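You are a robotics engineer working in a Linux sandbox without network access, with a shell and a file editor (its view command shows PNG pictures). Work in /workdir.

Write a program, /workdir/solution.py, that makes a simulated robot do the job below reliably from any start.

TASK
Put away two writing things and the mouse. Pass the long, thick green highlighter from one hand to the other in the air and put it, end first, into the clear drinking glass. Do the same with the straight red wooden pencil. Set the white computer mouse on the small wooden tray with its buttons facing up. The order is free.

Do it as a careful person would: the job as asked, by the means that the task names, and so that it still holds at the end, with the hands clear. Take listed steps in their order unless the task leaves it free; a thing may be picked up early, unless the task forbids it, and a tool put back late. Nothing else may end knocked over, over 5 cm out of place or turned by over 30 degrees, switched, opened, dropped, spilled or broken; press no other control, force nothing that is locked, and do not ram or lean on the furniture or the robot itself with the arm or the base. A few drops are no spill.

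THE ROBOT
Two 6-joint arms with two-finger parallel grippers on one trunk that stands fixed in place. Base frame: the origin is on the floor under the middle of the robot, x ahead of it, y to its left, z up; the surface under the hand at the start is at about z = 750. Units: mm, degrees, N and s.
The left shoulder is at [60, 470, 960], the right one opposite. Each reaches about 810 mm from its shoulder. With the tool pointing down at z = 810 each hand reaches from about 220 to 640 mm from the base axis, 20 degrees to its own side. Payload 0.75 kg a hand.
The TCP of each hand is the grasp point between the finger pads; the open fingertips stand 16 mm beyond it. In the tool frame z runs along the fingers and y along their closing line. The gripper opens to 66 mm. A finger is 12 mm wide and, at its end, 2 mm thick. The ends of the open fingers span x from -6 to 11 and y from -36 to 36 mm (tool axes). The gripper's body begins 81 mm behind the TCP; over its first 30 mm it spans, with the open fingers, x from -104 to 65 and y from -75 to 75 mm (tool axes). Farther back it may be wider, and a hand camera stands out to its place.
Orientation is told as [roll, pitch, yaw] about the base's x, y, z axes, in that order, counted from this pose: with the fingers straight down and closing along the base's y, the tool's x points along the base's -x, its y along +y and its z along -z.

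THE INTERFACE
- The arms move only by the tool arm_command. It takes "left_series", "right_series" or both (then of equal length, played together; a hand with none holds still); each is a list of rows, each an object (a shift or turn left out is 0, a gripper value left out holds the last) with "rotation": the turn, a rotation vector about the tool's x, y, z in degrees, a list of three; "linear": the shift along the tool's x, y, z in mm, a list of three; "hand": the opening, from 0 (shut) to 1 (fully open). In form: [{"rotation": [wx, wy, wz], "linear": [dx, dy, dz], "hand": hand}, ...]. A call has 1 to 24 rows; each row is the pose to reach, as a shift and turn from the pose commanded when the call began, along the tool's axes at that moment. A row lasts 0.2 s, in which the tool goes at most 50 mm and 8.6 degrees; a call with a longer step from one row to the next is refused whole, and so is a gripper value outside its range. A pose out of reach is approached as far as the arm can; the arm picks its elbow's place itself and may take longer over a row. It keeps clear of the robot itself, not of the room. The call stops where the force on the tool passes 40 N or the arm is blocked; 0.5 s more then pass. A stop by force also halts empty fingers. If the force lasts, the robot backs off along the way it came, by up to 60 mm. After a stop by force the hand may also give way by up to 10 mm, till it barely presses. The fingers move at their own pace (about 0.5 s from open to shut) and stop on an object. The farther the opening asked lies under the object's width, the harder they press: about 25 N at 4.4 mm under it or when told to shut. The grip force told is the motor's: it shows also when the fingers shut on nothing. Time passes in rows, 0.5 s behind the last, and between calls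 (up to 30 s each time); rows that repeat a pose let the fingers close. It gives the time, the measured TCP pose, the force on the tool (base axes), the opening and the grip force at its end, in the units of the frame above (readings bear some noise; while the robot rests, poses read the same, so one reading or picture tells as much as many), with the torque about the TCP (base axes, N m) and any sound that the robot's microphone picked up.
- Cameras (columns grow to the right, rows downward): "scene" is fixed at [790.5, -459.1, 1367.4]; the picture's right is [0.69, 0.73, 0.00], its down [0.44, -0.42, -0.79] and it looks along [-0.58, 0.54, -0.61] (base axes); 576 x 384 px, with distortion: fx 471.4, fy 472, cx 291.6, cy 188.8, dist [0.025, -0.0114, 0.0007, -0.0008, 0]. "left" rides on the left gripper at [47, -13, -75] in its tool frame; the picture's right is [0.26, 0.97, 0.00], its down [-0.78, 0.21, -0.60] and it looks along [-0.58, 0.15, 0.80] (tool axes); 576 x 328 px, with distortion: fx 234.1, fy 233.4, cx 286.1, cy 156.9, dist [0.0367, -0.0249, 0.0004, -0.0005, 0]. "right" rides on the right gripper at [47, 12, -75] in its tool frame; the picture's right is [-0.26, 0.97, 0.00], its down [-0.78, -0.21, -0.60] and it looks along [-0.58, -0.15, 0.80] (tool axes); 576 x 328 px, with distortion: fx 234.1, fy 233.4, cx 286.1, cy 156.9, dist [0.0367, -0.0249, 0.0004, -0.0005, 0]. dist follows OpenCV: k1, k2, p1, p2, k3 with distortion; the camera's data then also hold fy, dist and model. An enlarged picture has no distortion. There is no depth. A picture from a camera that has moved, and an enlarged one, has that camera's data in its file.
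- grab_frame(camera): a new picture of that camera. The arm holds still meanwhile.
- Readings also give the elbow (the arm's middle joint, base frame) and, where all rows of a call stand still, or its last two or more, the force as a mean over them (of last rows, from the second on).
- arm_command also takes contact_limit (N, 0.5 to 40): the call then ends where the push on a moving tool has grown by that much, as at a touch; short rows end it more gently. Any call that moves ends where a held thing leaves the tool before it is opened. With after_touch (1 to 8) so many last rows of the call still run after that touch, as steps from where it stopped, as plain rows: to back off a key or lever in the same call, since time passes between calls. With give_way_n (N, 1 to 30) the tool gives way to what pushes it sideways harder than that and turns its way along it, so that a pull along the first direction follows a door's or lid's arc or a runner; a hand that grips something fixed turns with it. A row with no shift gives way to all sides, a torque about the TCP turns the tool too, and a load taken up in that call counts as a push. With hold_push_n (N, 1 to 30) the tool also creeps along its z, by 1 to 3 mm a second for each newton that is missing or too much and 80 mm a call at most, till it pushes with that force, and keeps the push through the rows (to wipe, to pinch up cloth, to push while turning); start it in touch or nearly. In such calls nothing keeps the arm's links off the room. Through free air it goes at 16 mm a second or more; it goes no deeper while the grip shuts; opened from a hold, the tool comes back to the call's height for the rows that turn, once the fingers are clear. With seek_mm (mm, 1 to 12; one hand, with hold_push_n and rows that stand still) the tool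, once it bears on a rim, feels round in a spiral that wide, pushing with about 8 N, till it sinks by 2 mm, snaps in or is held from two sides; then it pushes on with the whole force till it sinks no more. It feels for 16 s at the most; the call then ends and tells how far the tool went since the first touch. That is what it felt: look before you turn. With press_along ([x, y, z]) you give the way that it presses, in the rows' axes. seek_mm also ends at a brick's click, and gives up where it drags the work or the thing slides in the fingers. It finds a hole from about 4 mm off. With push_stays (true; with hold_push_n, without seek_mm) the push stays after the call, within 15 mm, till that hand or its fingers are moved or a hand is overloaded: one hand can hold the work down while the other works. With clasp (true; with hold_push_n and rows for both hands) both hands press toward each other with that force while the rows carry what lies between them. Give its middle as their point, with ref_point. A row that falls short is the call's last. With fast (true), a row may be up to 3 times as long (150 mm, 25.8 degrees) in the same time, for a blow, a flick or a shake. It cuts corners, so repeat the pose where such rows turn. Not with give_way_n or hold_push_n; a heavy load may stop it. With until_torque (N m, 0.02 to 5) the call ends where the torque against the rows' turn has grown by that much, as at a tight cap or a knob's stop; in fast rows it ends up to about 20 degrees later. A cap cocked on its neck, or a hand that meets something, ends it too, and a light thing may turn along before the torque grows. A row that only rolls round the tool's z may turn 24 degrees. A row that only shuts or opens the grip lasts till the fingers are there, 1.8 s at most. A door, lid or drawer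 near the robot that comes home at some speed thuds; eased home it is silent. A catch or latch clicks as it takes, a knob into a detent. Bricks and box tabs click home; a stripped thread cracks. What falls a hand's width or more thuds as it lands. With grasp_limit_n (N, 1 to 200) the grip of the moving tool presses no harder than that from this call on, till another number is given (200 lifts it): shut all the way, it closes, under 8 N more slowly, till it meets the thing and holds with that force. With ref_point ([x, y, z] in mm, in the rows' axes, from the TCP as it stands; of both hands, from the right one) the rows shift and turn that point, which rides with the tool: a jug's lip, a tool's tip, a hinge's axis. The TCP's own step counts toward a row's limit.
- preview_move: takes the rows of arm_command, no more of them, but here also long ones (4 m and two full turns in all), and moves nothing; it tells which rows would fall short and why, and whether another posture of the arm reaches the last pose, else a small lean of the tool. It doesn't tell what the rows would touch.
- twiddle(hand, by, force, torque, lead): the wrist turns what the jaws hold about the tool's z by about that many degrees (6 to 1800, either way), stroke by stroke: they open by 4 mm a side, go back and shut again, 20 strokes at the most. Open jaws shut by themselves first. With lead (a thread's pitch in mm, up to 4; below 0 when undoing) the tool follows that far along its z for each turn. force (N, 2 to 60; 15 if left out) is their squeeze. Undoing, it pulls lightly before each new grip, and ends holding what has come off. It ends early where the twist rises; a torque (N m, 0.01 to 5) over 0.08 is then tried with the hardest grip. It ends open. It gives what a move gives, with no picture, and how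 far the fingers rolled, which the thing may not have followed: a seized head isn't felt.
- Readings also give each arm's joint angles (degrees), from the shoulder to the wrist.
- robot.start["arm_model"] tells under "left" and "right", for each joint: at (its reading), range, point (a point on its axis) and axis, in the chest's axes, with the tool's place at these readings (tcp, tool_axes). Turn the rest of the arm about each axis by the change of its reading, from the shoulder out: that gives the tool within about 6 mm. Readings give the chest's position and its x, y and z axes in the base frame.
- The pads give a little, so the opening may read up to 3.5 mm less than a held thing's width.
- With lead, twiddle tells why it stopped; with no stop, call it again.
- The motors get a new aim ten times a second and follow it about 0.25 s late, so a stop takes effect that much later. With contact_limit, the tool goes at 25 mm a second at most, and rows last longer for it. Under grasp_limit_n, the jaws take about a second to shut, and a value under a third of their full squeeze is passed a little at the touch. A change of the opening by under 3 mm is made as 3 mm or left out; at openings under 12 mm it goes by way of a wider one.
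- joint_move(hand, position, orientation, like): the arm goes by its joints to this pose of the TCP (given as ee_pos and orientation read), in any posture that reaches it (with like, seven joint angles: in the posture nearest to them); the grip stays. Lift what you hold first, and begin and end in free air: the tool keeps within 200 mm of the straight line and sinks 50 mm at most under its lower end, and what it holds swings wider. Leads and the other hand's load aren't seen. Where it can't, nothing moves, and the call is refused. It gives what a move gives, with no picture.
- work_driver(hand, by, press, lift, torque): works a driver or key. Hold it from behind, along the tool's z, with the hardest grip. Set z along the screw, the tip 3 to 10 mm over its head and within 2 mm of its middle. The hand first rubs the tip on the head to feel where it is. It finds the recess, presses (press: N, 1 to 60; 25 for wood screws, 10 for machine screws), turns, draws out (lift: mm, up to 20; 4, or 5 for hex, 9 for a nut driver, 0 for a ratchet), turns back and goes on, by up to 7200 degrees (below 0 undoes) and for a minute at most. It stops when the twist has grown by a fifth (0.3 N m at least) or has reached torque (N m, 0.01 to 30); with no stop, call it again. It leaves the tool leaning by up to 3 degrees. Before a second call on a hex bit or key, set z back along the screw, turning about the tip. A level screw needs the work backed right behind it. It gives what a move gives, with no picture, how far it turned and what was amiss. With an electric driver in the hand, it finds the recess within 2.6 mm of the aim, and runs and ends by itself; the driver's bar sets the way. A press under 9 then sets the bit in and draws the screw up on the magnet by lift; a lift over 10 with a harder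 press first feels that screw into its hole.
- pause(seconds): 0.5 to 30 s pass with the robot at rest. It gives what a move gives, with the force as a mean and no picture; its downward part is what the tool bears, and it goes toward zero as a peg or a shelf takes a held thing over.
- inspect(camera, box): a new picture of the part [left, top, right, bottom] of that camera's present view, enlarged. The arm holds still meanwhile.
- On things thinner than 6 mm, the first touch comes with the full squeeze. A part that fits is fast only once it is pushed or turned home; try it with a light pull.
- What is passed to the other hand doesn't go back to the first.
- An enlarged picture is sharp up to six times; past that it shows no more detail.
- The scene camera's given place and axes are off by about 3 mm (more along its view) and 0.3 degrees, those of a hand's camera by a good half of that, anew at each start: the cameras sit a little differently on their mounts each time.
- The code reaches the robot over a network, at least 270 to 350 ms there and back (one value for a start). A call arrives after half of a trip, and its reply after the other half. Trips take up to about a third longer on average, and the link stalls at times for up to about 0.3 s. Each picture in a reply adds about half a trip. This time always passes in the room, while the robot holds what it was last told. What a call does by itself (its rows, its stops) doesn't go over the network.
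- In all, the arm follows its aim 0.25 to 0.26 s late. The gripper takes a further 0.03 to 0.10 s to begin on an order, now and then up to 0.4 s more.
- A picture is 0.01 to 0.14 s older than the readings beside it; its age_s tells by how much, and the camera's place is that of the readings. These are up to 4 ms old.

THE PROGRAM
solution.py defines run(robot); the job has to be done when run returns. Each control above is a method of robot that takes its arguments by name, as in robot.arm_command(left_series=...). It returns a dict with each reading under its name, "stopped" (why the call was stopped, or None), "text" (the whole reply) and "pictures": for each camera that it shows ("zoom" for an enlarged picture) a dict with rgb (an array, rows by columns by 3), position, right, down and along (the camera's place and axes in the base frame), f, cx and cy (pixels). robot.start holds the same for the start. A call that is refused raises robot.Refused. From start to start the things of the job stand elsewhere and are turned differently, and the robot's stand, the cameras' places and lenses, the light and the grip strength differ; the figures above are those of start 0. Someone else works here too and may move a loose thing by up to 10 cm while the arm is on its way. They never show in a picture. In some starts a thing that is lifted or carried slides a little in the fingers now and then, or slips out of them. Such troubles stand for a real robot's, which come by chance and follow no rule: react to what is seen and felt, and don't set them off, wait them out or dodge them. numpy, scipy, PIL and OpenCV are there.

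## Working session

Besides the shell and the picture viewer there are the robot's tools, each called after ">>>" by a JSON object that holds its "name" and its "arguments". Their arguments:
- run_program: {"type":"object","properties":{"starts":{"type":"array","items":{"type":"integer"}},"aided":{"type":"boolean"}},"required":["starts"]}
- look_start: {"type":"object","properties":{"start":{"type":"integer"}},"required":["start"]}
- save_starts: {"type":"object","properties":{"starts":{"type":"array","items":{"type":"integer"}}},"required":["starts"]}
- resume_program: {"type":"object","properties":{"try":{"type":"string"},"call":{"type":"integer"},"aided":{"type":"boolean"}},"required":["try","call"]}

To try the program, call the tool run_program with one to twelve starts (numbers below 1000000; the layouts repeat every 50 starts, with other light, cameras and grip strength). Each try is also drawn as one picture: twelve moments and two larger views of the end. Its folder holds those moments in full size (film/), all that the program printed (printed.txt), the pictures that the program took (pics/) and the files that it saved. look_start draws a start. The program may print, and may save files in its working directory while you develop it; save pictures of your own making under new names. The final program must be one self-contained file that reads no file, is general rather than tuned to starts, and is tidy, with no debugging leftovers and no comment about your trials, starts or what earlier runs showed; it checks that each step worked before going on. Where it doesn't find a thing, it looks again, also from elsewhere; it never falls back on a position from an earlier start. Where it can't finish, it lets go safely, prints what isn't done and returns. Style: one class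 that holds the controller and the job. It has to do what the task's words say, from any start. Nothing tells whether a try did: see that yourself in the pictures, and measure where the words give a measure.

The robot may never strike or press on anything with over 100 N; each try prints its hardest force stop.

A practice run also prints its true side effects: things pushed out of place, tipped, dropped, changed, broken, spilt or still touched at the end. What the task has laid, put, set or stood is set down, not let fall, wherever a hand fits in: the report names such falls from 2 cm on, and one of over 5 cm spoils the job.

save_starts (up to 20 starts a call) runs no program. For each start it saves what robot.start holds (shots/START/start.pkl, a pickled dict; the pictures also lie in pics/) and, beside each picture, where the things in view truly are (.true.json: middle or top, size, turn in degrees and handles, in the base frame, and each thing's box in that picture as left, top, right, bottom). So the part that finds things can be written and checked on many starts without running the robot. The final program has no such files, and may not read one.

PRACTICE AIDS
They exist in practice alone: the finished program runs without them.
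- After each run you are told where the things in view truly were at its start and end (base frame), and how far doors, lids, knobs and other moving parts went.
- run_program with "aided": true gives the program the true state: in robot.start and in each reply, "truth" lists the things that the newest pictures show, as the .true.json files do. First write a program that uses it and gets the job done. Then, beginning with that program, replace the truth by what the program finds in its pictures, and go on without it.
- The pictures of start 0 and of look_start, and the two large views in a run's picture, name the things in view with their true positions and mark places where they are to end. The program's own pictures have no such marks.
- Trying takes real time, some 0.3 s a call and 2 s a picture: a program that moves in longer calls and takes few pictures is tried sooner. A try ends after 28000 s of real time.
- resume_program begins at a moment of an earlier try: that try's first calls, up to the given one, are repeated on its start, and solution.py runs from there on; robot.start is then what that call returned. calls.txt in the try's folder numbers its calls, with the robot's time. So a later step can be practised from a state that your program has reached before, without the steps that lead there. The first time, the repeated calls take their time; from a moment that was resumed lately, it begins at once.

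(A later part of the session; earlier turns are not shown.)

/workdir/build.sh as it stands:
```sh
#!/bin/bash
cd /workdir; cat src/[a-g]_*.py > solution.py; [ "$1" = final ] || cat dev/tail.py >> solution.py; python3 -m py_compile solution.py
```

>>> {"name": "run_program", "arguments": {"starts": [314,317,318,319,322,323,325,326], "aided": true}}

```text
start 314: the program ran to its end; ended at 422 s after 209 calls; force stops 0; side effects: none; picture: runs/031_start314/film.png
truly, at the start (base frame, mm): highlighter middle [454.0, 330.0, 758.0], turned 143.0 degrees; drinking glass middle [489.0, -177.0, 796.0], turned -8.0 degrees; pencil middle [376.0, 192.0, 754.0], turned 176.0 degrees; computer mouse middle [428.0, 68.0, 761.0], turned 132.0 degrees; wooden tray middle [350.0, -148.0, 756.0], turned -32.0 degrees; main mouse button middle [412.0, 36.0, 761.0], slid to -0.0 (shut 0.0, open 1.0); menu mouse button middle [395.0, 56.0, 761.0], slid to -0.0 (shut 0.0, open 1.0); sponge middle [590.0, -200.0, 766.0]
truly, at the end (base frame, mm): highlighter middle [481.0, -164.0, 819.0], turned -60.0 degrees; drinking glass middle [489.0, -177.0, 796.0], turned -7.0 degrees; pencil middle [499.0, -200.0, 831.0], turned 89.0 degrees; computer mouse middle [428.0, 68.0, 761.0], turned 132.0 degrees; wooden tray middle [350.0, -148.0, 756.0], turned -32.0 degrees; sponge middle [590.0, -200.0, 766.0]; main mouse button middle [412.0, 36.0, 761.0], slid to -0.0 (shut 0.0, open 1.0); scroll wheel middle [407.0, 49.0, 763.0], turned to -0.0 degrees (shut 0.0, open 360.0); menu mouse button middle [395.0, 56.0, 761.0], slid to -0.0 (shut 0.0, open 1.0); notebook cover middle [700.0, -420.0, 762.0], turned to -0.0 degrees (shut 0.0, open 178.0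); notebook middle [700.0, -420.0, 755.0], turned 94.0 degrees; patch lead middle [543.0, 429.0, 753.0]; patch lead plug middle [531.0, 307.0, 755.0], turned -11.0 degrees; rechargeable battery middle [700.0, 10.0, 757.0], turned -90.0 degrees; recorder stop key middle [605.0, 326.0, 806.0], slid to -0.0 (shut 0.0, open 3.0); right spring contact middle [785.0, -74.0, 776.0], slid to -0.0 (shut 0.0, open 3.0)
truly, parts that move: main mouse button slides from 0 (shut) to 1 (open) mm: -0 at the start, -0 to -0 on the way, -0 at the end; menu mouse button slides from 0 (shut) to 1 (open) mm: -0 at the start, -0 to -0 on the way, -0 at the end; recorder record key slides from 0 (shut) to 3 (open) mm: -0 at the start, -0 to -0 on the way, -0 at the end; recorder play key slides from 0 (shut) to 3 (open) mm: -0 at the start, -0 to -0 on the way, -0 at the end; recorder rewind key slides from 0 (shut) to 3 (open) mm: -0 at the start, -0 to -0 on the way, -0 at the end; recorder forward key slides from 0 (shut) to 3 (open) mm: -0 at the start, -0 to -0 on the way, -0 at the end; recorder stop key slides from 0 (shut) to 3 (open) mm: -0 at the start, -0 to -0 on the way, -0 at the end; recorder lid turns from 0 (shut) to 95 (open) degrees: -0 at the start, -0 to -0 on the way, -0 at the end
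the pencil has shifted in the fingers
All three things are put away.

start 317: the program ran to its end; ended at 501 s after 233 calls; force stops 0; side effects: none; picture: runs/031_start317/film.png
truly, at the start (base frame, mm): highlighter middle [402.0, 310.0, 758.0], turned -97.0 degrees; drinking glass middle [475.0, -184.0, 796.0], turned -175.0 degrees; pencil middle [285.0, 257.0, 754.0], turned -84.0 degrees; computer mouse middle [452.0, 49.0, 761.0], turned 101.0 degrees; wooden tray middle [346.0, -72.0, 756.0], turned -175.0 degrees; main mouse button middle [423.0, 30.0, 761.0], slid to -0.0 (shut 0.0, open 1.0); scroll wheel middle [425.0, 44.0, 763.0], turned to -0.0 degrees (shut 0.0, open 360.0); menu mouse button middle [417.0, 56.0, 761.0], slid to -0.0 (shut 0.0, open 1.0); patch lead plug middle [531.0, 307.0, 755.0], turned -11.0 degrees; recorder stop key middle [605.0, 326.0, 806.0], slid to -0.0 (shut 0.0, open 3.0); cassette middle [565.0, 200.0, 756.0], turned -87.0 degrees; recorder forward key middle [605.0, 353.0, 806.0], slid to -0.0 (shut 0.0, open 3.0); sponge middle [590.0, -200.0, 766.0]; recorder rewind key middle [605.0, 380.0, 806.0], slid to -0.0 (shut 0.0, open 3.0); recorder play key middle [605.0, 407.0, 806.0], slid to -0.0 (shut 0.0, open 3.0); patch lead middle [543.0, 429.0, 753.0]
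truly, at the end (base frame, mm): highlighter middle [482.0, -198.0, 819.0], turned 120.0 degrees; drinking glass middle [475.0, -184.0, 796.0], turned -175.0 degrees; pencil middle [462.0, -162.0, 833.0], turned 144.0 degrees; computer mouse middle [452.0, 49.0, 761.0], turned 101.0 degrees; wooden tray middle [346.0, -72.0, 756.0], turned -175.0 degrees; sponge middle [590.0, -200.0, 766.0]; main mouse button middle [423.0, 30.0, 761.0], slid to -0.0 (shut 0.0, open 1.0); menu mouse button middle [417.0, 56.0, 761.0], slid to -0.0 (shut 0.0, open 1.0); notebook cover middle [700.0, -420.0, 762.0], turned to -0.0 degrees (shut 0.0, open 178.0); patch lead middle [543.0, 429.0, 753.0]; recorder record key middle [605.0, 434.0, 806.0], slid to -0.0 (shut 0.0, open 3.0); notebook middle [700.0, -420.0, 755.0], turned 94.0 degrees; patch lead plug middle [547.0, 548.0, 755.0], turned -171.0 degrees; recorder play key middle [605.0, 407.0, 806.0], slid to -0.0 (shut 0.0, open 3.0); recorder rewind key middle [605.0, 380.0, 806.0], slid to -0.0 (shut 0.0, open 3.0); recorder forward key middle [605.0, 353.0, 806.0], slid to -0.0 (shut 0.0, open 3.0)
truly, parts that move: main mouse button slides from 0 (shut) to 1 (open) mm: -0 at the start, -0 to -0 on the way, -0 at the end; scroll wheel turns from 0 (shut) to 360 (open) degrees: -0 at the start, -0 to -0 on the way, -0 at the end; menu mouse button slides from 0 (shut) to 1 (open) mm: -0 at the start, -0 to -0 on the way, -0 at the end; recorder stop key slides from 0 (shut) to 3 (open) mm: -0 at the start, -0 to -0 on the way, -0 at the end; recorder forward key slides from 0 (shut) to 3 (open) mm: -0 at the start, -0 to -0 on the way, -0 at the end; recorder rewind key slides from 0 (shut) to 3 (open) mm: -0 at the start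, -0 to -0 on the way, -0 at the end; recorder play key slides from 0 (shut) to 3 (open) mm: -0 at the start, -0 to -0 on the way, -0 at the end; recorder record key slides from 0 (shut) to 3 (open) mm: -0 at the start, -0 to -0 on the way, -0 at the end
the highlighter is not where it was expected
the highlighter has shifted in the fingers
the highlighter has shifted in the fingers
the pencil has shifted in the fingers
All three things are put away.

start 318: the program ran to its end; ended at 442 s after 199 calls; force stops 0; side effects: none; picture: runs/031_start318/film.png
truly, at the start (base frame, mm): highlighter middle [471.0, 235.0, 758.0], turned 74.0 degrees; drinking glass middle [413.0, -153.0, 796.0], turned -5.0 degrees; pencil middle [309.0, 104.0, 754.0], turned -141.0 degrees; computer mouse middle [314.0, -151.0, 761.0], turned 167.0 degrees; wooden tray middle [360.0, -276.0, 756.0], turned -11.0 degrees; scroll wheel middle [308.0, -178.0, 763.0], turned to -0.0 degrees (shut 0.0, open 360.0); main mouse button middle [320.0, -186.0, 761.0], slid to -0.0 (shut 0.0, open 1.0); menu mouse button middle [294.0, -180.0, 761.0], slid to -0.0 (shut 0.0, open 1.0); cassette middle [565.0, 150.0, 756.0], turned -87.0 degrees; patch lead plug middle [531.0, 257.0, 755.0], turned -11.0 degrees; recorder stop key middle [605.0, 276.0, 806.0], slid to -0.0 (shut 0.0, open 3.0); sponge middle [590.0, -250.0, 766.0]; recorder forward key middle [605.0, 303.0, 806.0], slid to -0.0 (shut 0.0, open 3.0); recorder rewind key middle [605.0, 330.0, 806.0], slid to -0.0 (shut 0.0, open 3.0); recorder play key middle [605.0, 357.0, 806.0], slid to -0.0 (shut 0.0, open 3.0); patch lead middle [543.0, 379.0, 753.0]
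truly, at the end (base frame, mm): highlighter middle [427.0, -156.0, 819.0], turned 1.0 degrees; drinking glass middle [413.0, -153.0, 796.0], turned -5.0 degrees; pencil middle [391.0, -141.0, 833.0], turned 174.0 degrees; computer mouse middle [314.0, -151.0, 761.0], turned 167.0 degrees; wooden tray middle [360.0, -276.0, 756.0], turned -11.0 degrees; patch lead middle [543.0, 379.0, 753.0]; main mouse button middle [320.0, -186.0, 761.0], slid to -0.0 (shut 0.0, open 1.0); scroll wheel middle [308.0, -178.0, 763.0], turned to -0.0 degrees (shut 0.0, open 360.0); menu mouse button middle [294.0, -180.0, 761.0], slid to -0.0 (shut 0.0, open 1.0)
truly, parts that move: scroll wheel turns from 0 (shut) to 360 (open) degrees: -0 at the start, -0 to -0 on the way, -0 at the end; main mouse button slides from 0 (shut) to 1 (open) mm: -0 at the start, -0 to -0 on the way, -0 at the end; menu mouse button slides from 0 (shut) to 1 (open) mm: -0 at the start, -0 to -0 on the way, -0 at the end; recorder stop key slides from 0 (shut) to 3 (open) mm: -0 at the start, -0 to -0 on the way, -0 at the end; recorder forward key slides from 0 (shut) to 3 (open) mm: -0 at the start, -0 to -0 on the way, -0 at the end; recorder rewind key slides from 0 (shut) to 3 (open) mm: -0 at the start, -0 to -0 on the way, -0 at the end; recorder play key slides from 0 (shut) to 3 (open) mm: -0 at the start, -0 to -0 on the way, -0 at the end; recorder record key slides from 0 (shut) to 3 (open) mm: -0 at the start, -0 to -0 on the way, -0 at the end
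the highlighter has shifted in the fingers
the pencil has shifted in the fingers
All three things are put away.

start 319: the program ran to its end; ended at 444 s after 217 calls; force stops 0; side effects: none; picture: runs/031_start319/film.png
truly, at the start (base frame, mm): highlighter middle [466.0, 146.0, 758.0], turned -50.0 degrees; drinking glass middle [531.0, -215.0, 796.0], turned -107.0 degrees; pencil middle [382.0, 214.0, 754.0], turned -96.0 degrees; computer mouse middle [397.0, -5.0, 761.0], turned -143.0 degrees; wooden tray middle [381.0, -269.0, 756.0], turned 148.0 degrees; menu mouse button middle [406.0, -39.0, 761.0], slid to -0.0 (shut 0.0, open 1.0); main mouse button middle [427.0, -23.0, 761.0], slid to -0.0 (shut 0.0, open 1.0); sponge middle [640.0, -300.0, 766.0]
truly, at the end (base frame, mm): highlighter middle [524.0, -209.0, 816.0], turned 119.0 degrees; drinking glass middle [531.0, -215.0, 796.0], turned -107.0 degrees; pencil middle [547.0, -234.0, 832.0], turned -70.0 degrees; computer mouse middle [397.0, -5.0, 761.0], turned -143.0 degrees; wooden tray middle [381.0, -269.0, 756.0], turned 148.0 degrees; sponge middle [640.0, -300.0, 766.0]; menu mouse button middle [406.0, -39.0, 761.0], slid to -0.0 (shut 0.0, open 1.0); scroll wheel middle [414.0, -27.0, 763.0], turned to -0.0 degrees (shut 0.0, open 360.0); main mouse button middle [427.0, -23.0, 761.0], slid to -0.0 (shut 0.0, open 1.0); rechargeable battery middle [750.0, -90.0, 757.0], turned -90.0 degrees; rechargeable battery middle [750.0, -60.0, 757.0], turned -90.0 degrees; rechargeable battery middle [750.0, -30.0, 757.0], turned -90.0 degrees; notebook cover middle [750.0, -520.0, 762.0], turned to -0.0 degrees (shut 0.0, open 178.0); patch lead plug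 middle [597.0, 448.0, 755.0], turned -171.0 degrees
truly, parts that move: menu mouse button slides from 0 (shut) to 1 (open) mm: -0 at the start, -0 to -0 on the way, -0 at the end; main mouse button slides from 0 (shut) to 1 (open) mm: -0 at the start, -0 to -0 on the way, -0 at the end; recorder stop key slides from 0 (shut) to 3 (open) mm: -0 at the start, -0 to -0 on the way, -0 at the end; recorder forward key slides from 0 (shut) to 3 (open) mm: -0 at the start, -0 to -0 on the way, -0 at the end; recorder rewind key slides from 0 (shut) to 3 (open) mm: -0 at the start, -0 to -0 on the way, -0 at the end; recorder play key slides from 0 (shut) to 3 (open) mm: -0 at the start, -0 to -0 on the way, -0 at the end; recorder record key slides from 0 (shut) to 3 (open) mm: -0 at the start, -0 to -0 on the way, -0 at the end; recorder lid turns from 0 (shut) to 95 (open) degrees: -0 at the start, -0 to -0 on the way, -0 at the end
the pencil has shifted in the fingers
All three things are put away.

start 322: the program ran to its end; ended at 447 s after 215 calls; force stops 0; side effects: none; picture: runs/031_start322/film.png
truly, at the start (base frame, mm): highlighter middle [490.0, 137.0, 758.0], turned -121.0 degrees; drinking glass middle [561.0, -29.0, 796.0], turned 148.0 degrees; pencil middle [418.0, 308.0, 754.0], turned 44.0 degrees; computer mouse middle [393.0, 8.0, 761.0], turned 134.0 degrees; wooden tray middle [403.0, -227.0, 756.0], turned 79.0 degrees; menu mouse button middle [360.0, -5.0, 761.0], slid to -0.0 (shut 0.0, open 1.0); main mouse button middle [379.0, -24.0, 761.0], slid to -0.0 (shut 0.0, open 1.0)
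truly, at the end (base frame, mm): highlighter middle [564.0, -43.0, 819.0], turned -89.0 degrees; drinking glass middle [561.0, -29.0, 796.0], turned 148.0 degrees; pencil middle [552.0, -54.0, 833.0], turned -82.0 degrees; computer mouse middle [393.0, 8.0, 761.0], turned 134.0 degrees; wooden tray middle [403.0, -227.0, 756.0], turned 79.0 degrees; main mouse button middle [379.0, -24.0, 761.0], slid to -0.0 (shut 0.0, open 1.0); scroll wheel middle [373.0, -11.0, 763.0], turned to -0.0 degrees (shut 0.0, open 360.0); menu mouse button middle [360.0, -5.0, 761.0], slid to -0.0 (shut 0.0, open 1.0); sponge middle [640.0, -250.0, 766.0]; rechargeable battery middle [750.0, -40.0, 757.0], turned -90.0 degrees; rechargeable battery middle [750.0, -10.0, 757.0], turned -90.0 degrees; cassette middle [615.0, 150.0, 756.0], turned -87.0 degrees; rechargeable battery middle [750.0, 20.0, 757.0], turned -90.0 degrees; rechargeable battery middle [750.0, 50.0, 757.0], turned -90.0 degrees; microphone plug middle [726.0, 175.0, 756.0], turned -90.0 degrees; battery charger middle [865.0, -100.0, 765.0], turned -90.0 degrees
truly, parts that move: menu mouse button slides from 0 (shut) to 1 (open) mm: -0 at the start, -0 to -0 on the way, -0 at the end; main mouse button slides from 0 (shut) to 1 (open) mm: -0 at the start, -0 to -0 on the way, -0 at the end; scroll wheel turns from 0 (shut) to 360 (open) degrees: -0 at the start, -0 to -0 on the way, -0 at the end; recorder stop key slides from 0 (shut) to 3 (open) mm: -0 at the start, -0 to -0 on the way, -0 at the end; recorder forward key slides from 0 (shut) to 3 (open) mm: -0 at the start, -0 to -0 on the way, -0 at the end; recorder rewind key slides from 0 (shut) to 3 (open) mm: -0 at the start, -0 to -0 on the way, -0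 at the end; recorder play key slides from 0 (shut) to 3 (open) mm: -0 at the start, -0 to -0 on the way, -0 at the end; recorder record key slides from 0 (shut) to 3 (open) mm: -0 at the start, -0 to -0 on the way, -0 at the end
the highlighter has shifted in the fingers
the pencil has shifted in the fingers
All three things are put away.

start 323: the program ran to its end; ended at 429 s after 203 calls; force stops 0; side effects: none; picture: runs/031_start323/film.png
truly, at the start (base frame, mm): highlighter middle [487.0, 255.0, 758.0], turned 101.0 degrees; drinking glass middle [568.0, -115.0, 796.0], turned 53.0 degrees; pencil middle [383.0, 251.0, 754.0], turned -122.0 degrees; computer mouse middle [447.0, -18.0, 761.0], turned -25.0 degrees; wooden tray middle [481.0, -256.0, 756.0], turned 27.0 degrees; scroll wheel middle [459.0, 7.0, 763.0], turned to -0.0 degrees (shut 0.0, open 360.0); main mouse button middle [448.0, 17.0, 761.0], slid to -0.0 (shut 0.0, open 1.0); menu mouse button middle [473.0, 6.0, 761.0], slid to -0.0 (shut 0.0, open 1.0); patch lead plug middle [581.0, 257.0, 755.0], turned -11.0 degrees; recorder stop key middle [655.0, 276.0, 806.0], slid to -0.0 (shut 0.0, open 3.0); cassette middle [615.0, 150.0, 756.0], turned -87.0 degrees; recorder forward key middle [655.0, 303.0, 806.0], slid to -0.0 (shut 0.0, open 3.0); recorder rewind key middle [655.0, 330.0, 806.0], slid to -0.0 (shut 0.0, open 3.0); recorder play key middle [655.0, 357.0, 806.0], slid to -0.0 (shut 0.0, open 3.0); patch lead middle [593.0, 379.0, 753.0]; recorder record key middle [655.0, 384.0, 806.0], slid to -0.0 (shut 0.0, open 3.0)
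truly, at the end (base frame, mm): highlighter middle [556.0, -105.0, 819.0], turned -29.0 degrees; drinking glass middle [568.0, -115.0, 796.0], turned 53.0 degrees; pencil middle [586.0, -132.0, 833.0], turned -22.0 degrees; computer mouse middle [447.0, -18.0, 761.0], turned -25.0 degrees; wooden tray middle [481.0, -256.0, 756.0], turned 27.0 degrees; patch lead middle [593.0, 379.0, 753.0]
truly, parts that move: scroll wheel turns from 0 (shut) to 360 (open) degrees: -0 at the start, -0 to -0 on the way, -0 at the end; main mouse button slides from 0 (shut) to 1 (open) mm: -0 at the start, -0 to -0 on the way, -0 at the end; menu mouse button slides from 0 (shut) to 1 (open) mm: -0 at the start, -0 to -0 on the way, -0 at the end; recorder stop key slides from 0 (shut) to 3 (open) mm: -0 at the start, -0 to -0 on the way, -0 at the end; recorder forward key slides from 0 (shut) to 3 (open) mm: -0 at the start, -0 to -0 on the way, -0 at the end; recorder rewind key slides from 0 (shut) to 3 (open) mm: -0 at the start, -0 to -0 on the way, -0 at the end; recorder play key slides from 0 (shut) to 3 (open) mm: -0 at the start, -0 to -0 on the way, -0 at the end; recorder record key slides from 0 (shut) to 3 (open) mm: -0 at the start, -0 to -0 on the way, -0 at the end
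the highlighter has shifted in the fingers
the pencil has shifted in the fingers
All three things are put away.

start 325: the program ran to its end; ended at 448 s after 213 calls; force stops 0; side effects: none; picture: runs/031_start325/film.png
truly, at the start (base frame, mm): highlighter middle [444.0, 106.0, 758.0], turned -165.0 degrees; drinking glass middle [486.0, -135.0, 796.0], turned -51.0 degrees; pencil middle [344.0, 218.0, 754.0], turned -150.0 degrees; computer mouse middle [409.0, 0.0, 761.0], turned 45.0 degrees; wooden tray middle [335.0, -312.0, 756.0], turned 139.0 degrees; main mouse button middle [376.0, 14.0, 761.0], slid to -0.0 (shut 0.0, open 1.0); menu mouse button middle [395.0, 32.0, 761.0], slid to -0.0 (shut 0.0, open 1.0); patch lead plug middle [531.0, 207.0, 755.0], turned -11.0 degrees; cassette middle [565.0, 100.0, 756.0], turned -87.0 degrees; recorder stop key middle [605.0, 226.0, 806.0], slid to -0.0 (shut 0.0, open 3.0)
truly, at the end (base frame, mm): highlighter middle [487.0, -120.0, 819.0], turned -89.0 degrees; drinking glass middle [486.0, -135.0, 796.0], turned -51.0 degrees; pencil middle [492.0, -159.0, 833.0], turned -53.0 degrees; computer mouse middle [409.0, 0.0, 761.0], turned 45.0 degrees; wooden tray middle [335.0, -312.0, 756.0], turned 139.0 degrees; patch lead plug middle [547.0, 448.0, 755.0], turned -171.0 degrees; recorder record key middle [605.0, 334.0, 806.0], slid to -0.0 (shut 0.0, open 3.0); patch lead middle [543.0, 329.0, 753.0]; recorder play key middle [605.0, 307.0, 806.0], slid to -0.0 (shut 0.0, open 3.0)
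truly, parts that move: main mouse button slides from 0 (shut) to 1 (open) mm: -0 at the start, -0 to -0 on the way, -0 at the end; menu mouse button slides from 0 (shut) to 1 (open) mm: -0 at the start, -0 to -0 on the way, -0 at the end; recorder stop key slides from 0 (shut) to 3 (open) mm: -0 at the start, -0 to -0 on the way, -0 at the end; recorder record key slides from 0 (shut) to 3 (open) mm: -0 at the start, -0 to -0 on the way, -0 at the end; recorder play key slides from 0 (shut) to 3 (open) mm: -0 at the start, -0 to -0 on the way, -0 at the end; scroll wheel turns from 0 (shut) to 360 (open) degrees: -0 at the start, -0 to -0 on the way, -0 at the end; recorder forward key slides from 0 (shut) to 3 (open) mm: -0 at the start, -0 to -0 on the way, -0 at the end; recorder rewind key slides from 0 (shut) to 3 (open) mm: -0 at the start, -0 to -0 on the way, -0 at the end
the highlighter has shifted in the fingers
the pencil has shifted in the fingers
All three things are put away.

start 326: the program ran to its end; ended at 420 s after 207 calls; force stops 0; side effects: glass was pushed out of place; picture: runs/031_start326/film.png
truly, at the start (base frame, mm): highlighter middle [465.0, 179.0, 758.0], turned -30.0 degrees; drinking glass middle [515.0, -126.0, 796.0], turned -132.0 degrees; pencil middle [421.0, 31.0, 754.0], turned -35.0 degrees; computer mouse middle [377.0, -134.0, 761.0], turned 85.0 degrees; wooden tray middle [415.0, -277.0, 756.0], turned 57.0 degrees; main mouse button middle [343.0, -144.0, 761.0], slid to -0.0 (shut 0.0, open 1.0); scroll wheel middle [349.0, -131.0, 763.0], turned to -0.0 degrees (shut 0.0, open 360.0); menu mouse button middle [346.0, -118.0, 761.0], slid to -0.0 (shut 0.0, open 1.0); cassette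 middle [615.0, 100.0, 756.0], turned -87.0 degrees; patch lead plug middle [581.0, 207.0, 755.0], turned -11.0 degrees; recorder stop key middle [655.0, 226.0, 806.0], slid to -0.0 (shut 0.0, open 3.0); sponge middle [640.0, -300.0, 766.0]; recorder forward key middle [655.0, 253.0, 806.0], slid to -0.0 (shut 0.0, open 3.0); recorder rewind key middle [655.0, 280.0, 806.0], slid to -0.0 (shut 0.0, open 3.0); recorder play key middle [655.0, 307.0, 806.0], slid to -0.0 (shut 0.0, open 3.0); patch lead middle [593.0, 329.0, 753.0]
truly, at the end (base frame, mm): highlighter middle [560.0, -133.0, 819.0], turned 149.0 degrees; drinking glass middle [570.0, -143.0, 796.0], turned -121.0 degrees; pencil middle [590.0, -159.0, 832.0], turned -20.0 degrees; computer mouse middle [377.0, -134.0, 761.0], turned 85.0 degrees; wooden tray middle [415.0, -277.0, 756.0], turned 57.0 degrees; patch lead plug middle [597.0, 448.0, 755.0], turned -171.0 degrees
truly, parts that move: main mouse button slides from 0 (shut) to 1 (open) mm: -0 at the start, -0 to -0 on the way, -0 at the end; scroll wheel turns from 0 (shut) to 360 (open) degrees: -0 at the start, -0 to -0 on the way, -0 at the end; menu mouse button slides from 0 (shut) to 1 (open) mm: -0 at the start, -0 to -0 on the way, -0 at the end; recorder stop key slides from 0 (shut) to 3 (open) mm: -0 at the start, -0 to -0 on the way, -0 at the end; recorder forward key slides from 0 (shut) to 3 (open) mm: -0 at the start, -0 to -0 on the way, -0 at the end; recorder rewind key slides from 0 (shut) to 3 (open) mm: -0 at the start, -0 to -0 on the way, -0 at the end; recorder play key slides from 0 (shut) to 3 (open) mm: -0 at the start, -0 to -0 on the way, -0 at the end; recorder record key slides from 0 (shut) to 3 (open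) mm: -0 at the start, -0 to -0 on the way, -0 at the end
the highlighter has shifted in the fingers
the pencil has shifted in the fingers
All three things are put away.
```

```bash
cd /workdir; ./build.sh; awk '/NOTE swing high/{f=1} f{print}' runs/031_start317/dbg.txt | cut -c1-200 | head -44; echo; awk '/NOTE swing high/{f=1} f{print}' runs/031_start326/dbg.txt | cut -c1-200 | head -14
```

```text
[77 165s] NOTE swing highlighter -42.07672835845326
[77 165s] DONE plan_meeting ['highlighter'] cpu 0
[79 176s] travel left [340.8  96.4 881.3] miss [ 0.2 -4.1  1.7] [ 0.  -0.6 -0.1] q [ 69  22 108 -58  49  16] w 15.8 F [0.2, -2.6, -7.9] cpu 0.1
[81 176s]   !! verify [] the highlighter has shifted in the fingers
[81 176s]   !! hand_over ['highlighter'] the highlighter has shifted in the fingers
[81 176s] DONE recover ['highlighter'] cpu 0
[82 176s]   see scene sur 0 glas 0.95[-0.  0. -0.]
[82 176s] DONE find ['glass'] cpu 0
[82 176s] DONE plan_meeting ['highlighter'] cpu 1
[85 191s] travel left [414.9 121.2 928. ] miss [-0.5  1.7 -3.7] [ 0.5 -0.1 -0.7] q [ 24  58  52  67 113 -75] w 15.8 F [-12.4, 3.4, 4.2] cpu 0.1
[87 191s]   !! verify [] the highlighter has shifted in the fingers
[87 191s]   !! hand_over ['highlighter'] the highlighter has shifted in the fingers
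[87 191s] DONE recover ['highlighter'] cpu 0
[88 191s]   see scene sur 0 glas 0.95[ 0.   0.1 -0. ] high 1.00[0.  0.1 0. ] tray 1.00[-0.  0.  0.]
[88 191s]      held high [-15.    0.2  27.2] ang -44.4 ('map-truth', array([2.4, 4.6, 1.5]))
[88 191s] DONE find ['glass'] cpu 0
[88 191s] DONE plan_meeting ['highlighter'] cpu 1
[90 203s] travel left [333.6 183.6 921.3] miss [-0.2 -0.1 -1.9] [-0.3  0.3 -0.3] q [ 23   6 134  90  49 -80] w 15.8 F [13.3, -3.5, -7.1] cpu 0.1
[92 203s]   see left sur 1 high 0.78[0.7 0.  0.4] mous 0.97[1.  0.3 0.1] tray 1.00[1.1 0.4 0.1]
[92 203s]      held high [-14.3   0.2  27.6] ang -45.5 ('map-truth', array([-0.6,  4.5,  1.5]))
[92 203s]   see scene sur 2 high 1.00[ 0.4 -0.7  0.7] mous 0.98[0.1 0.  0. ] tray 1.00[0.1 0.  0. ]
[92 203s]      held high [-15.2  -0.4  28. ] ang -44.5 ('map-truth', array([-0.3,  3.8,  2.2]))
[94 212s] travel right [381.8  68.6 944. ] miss [ 0.6  0.9 -0.7] [-0.2 -0.2  0. ] q [47 36 79 72 42 35] w 66.0 F [-10.9, -13.5, 1.0] cpu 0.1
[96 212s]   see right sur 3 high 1.00[-2.   0.7 -1.8] mous 0.98[-0.4  1.9  0.2] penc 0.96[-0.   1.7 -0.1]
[96 212s]      held high [-16.4  -0.3  30. ] ang -44.5 ('map-truth', array([1.1, 2.5, 1.2]))
[96 212s]   see left sur 2 high 0.70[ 0.7  0.2 -0.3] mous 0.90[ 0.5 -0.1 -0.2] tray 1.00[ 0.5 -0.  -0.2]
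[96 212s]      held high [-15.8  -0.1  29.7] ang -44.5 ('map-truth', array([1.1, 2.9, 0.8]))
[98 218s] slide right [379.9  96.1 925.9] miss [ 0.6 -0.5 -0.7] [ 0.2 -0.2  0.1] q [49 41 73 71 41 37] w 66.0 F [14.2, 17.0, -4.9] cpu 0.0
[100 218s]   see right sur 2 high 1.00[-0.4  0.3 -0.9] mous 0.96[-0.1  0.8 -0.6] penc 1.00[-0.2  0.6 -0.5]
[100 218s]      held high [-16.   -0.1  30.2] ang -44.5 ('map-truth', array([1.2, 2.6, 0. ]))
[100 218s]   see left sur 1 high 0.70[ 0.2  0.1 -0.1] mous 0.97[ 0.2 -0.1 -0. ] tray 1.00[ 0.3 -0.1 -0. ]
[100 218s]      held high [-15.8  -0.   30.1] ang -44.6 ('map-truth', array([ 1.2,  2.8, -0.1]))
[105 229s] slide right [378.5 114.9 914.9] miss [-0.  -0.2 -1.2] [0.2 0.1 0.2] q [51 45 68 71 40 38] w 66.0 F [6.4, 8.9, -6.2] cpu 0.0
[107 229s]   see right sur 2 high 1.00[-0.5  0.6 -1. ] mous 0.97[-0.   0.9 -0.5] penc 0.96[-0.1  0.7 -0.4]
[107 229s]      held high [-16.3  -0.   30.6] ang -44.6 ('map-truth', array([ 1.3,  2.2, -0. ]))
[107 229s]   see left sur 1 high 0.74[ 0.3  0.1 -0.1] mous 0.94[ 0.2 -0.1  0.1] tray 1.00[ 0.2 -0.1  0. ]
[107 229s]      held high [-16.    0.1  30.6] ang -44.5 ('map-truth', array([ 1.3,  2.5, -0.2]))
[109 234s] slide right [378.6 114.6 916. ] miss [ 0.8  0.2 -1. ] [ 0.1 -0.2  0. ] q [51 44 68 71 40 38] w 66.0 F [-2.7, -2.1, 2.7] cpu 0.0
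[111 238s] grip right 0 -> 14.8 21.9
[111 238s]   attach highlighter right [34.5  0.  36.4] [0.71, 0.0, 0.71]
[112 240s] grip left 45 -> 44.9 0.0
[113 243s] slide left [329.8 231.8 949.7] miss [-0.4  1.1 -1.3] [-0.   0.3 -0.3] q [ 14  -2 137  80  55 -75] w 44.9 F [13.1, -4.5, -7.7] cpu 0.0
[115 243s]   see left sur 1 high 0.94[-0.2 -1.2 -0.5] mous 0.88[-0.8 -0.8 -0. ] tray 1.00[-0.7 -0.7 -0.1]
[115 243s]      held high [35.3  0.1 36.4] ang 45.1 ('map-truth', array([ 1.2,  0.9, -0. ]))

[86 177s] NOTE swing highlighter 40
[88 187s] travel right [ 565.2 -155.3  982.1] miss [-2.3  1.3  0.7] [-0.3  0.3 -0.4] q [ 50  42  64 -68  74 100] w 15.8 F [17.5, 21.3, -2.1] cpu 0.1
[89 189s] grip left 66.0 -> 65.7 0.2
[91 196s] travel left [ 478.6  109.6 1016.9] miss [ 1.9 -1.  -0.1] [ 0.  -0.   0.1] q [ 31  22  75  32  61 -55] w 65.7 F [-16.7, 10.1, -4.7] cpu 0.1
[94 196s]   !! verify [] the highlighter has shifted in the fingers
[94 196s]   !! insert ['highlighter'] the highlighter has shifted in the fingers
[95 203s] slide left [ 473.8  140.4 1061.5] miss [0.1 1.9 2.4] [-0.4  0.3  0.1] q [ 28  17  75  31  67 -55] w 65.7 F [-1.5, 0.6, -8.7] cpu 0.0
[97 210s] travel left [ 300.  470. 1080.] miss [-2.5  1.3 -0.5] [-0.2  0.1 -0.3] q [ -1 -23 109   2  95   1] w 65.7 F [13.2, -0.8, 5.4] cpu 0.1
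[97 210s] DONE recover ['highlighter'] cpu 0
[98 210s]   see scene sur 1 glas 0.00 REJ high 0.99[-0.  -0.1  0.1] mous 0.92[ 0.  0. -0.] penc 0.94[ 0. -0. -0.] tray 1.00[ 0. -0.  0.]
[98 210s]      held high [33.6 -0.3 39.6] ang -134.7 ('map-truth', array([ 2.7, -2.1,  3.2]))
[100 210s]   adopt glass scene True  [ 574. -146.  750.] sup 0.95 (array([ 573.8, -145.8,  750. ]), [1.0, -0.0, 0.0])
[100 210s] DONE find ['glass'] cpu 1
[101 215s] travel right [ 516.2 -112.3  982.4] miss [-0.9  0.7 -3.7] [ 0.2  0.2 -0.3] q [ 56  43  61 -64  81 100] w 15.8 F [-13.0, -21.8, -1.7] cpu 0.0
```

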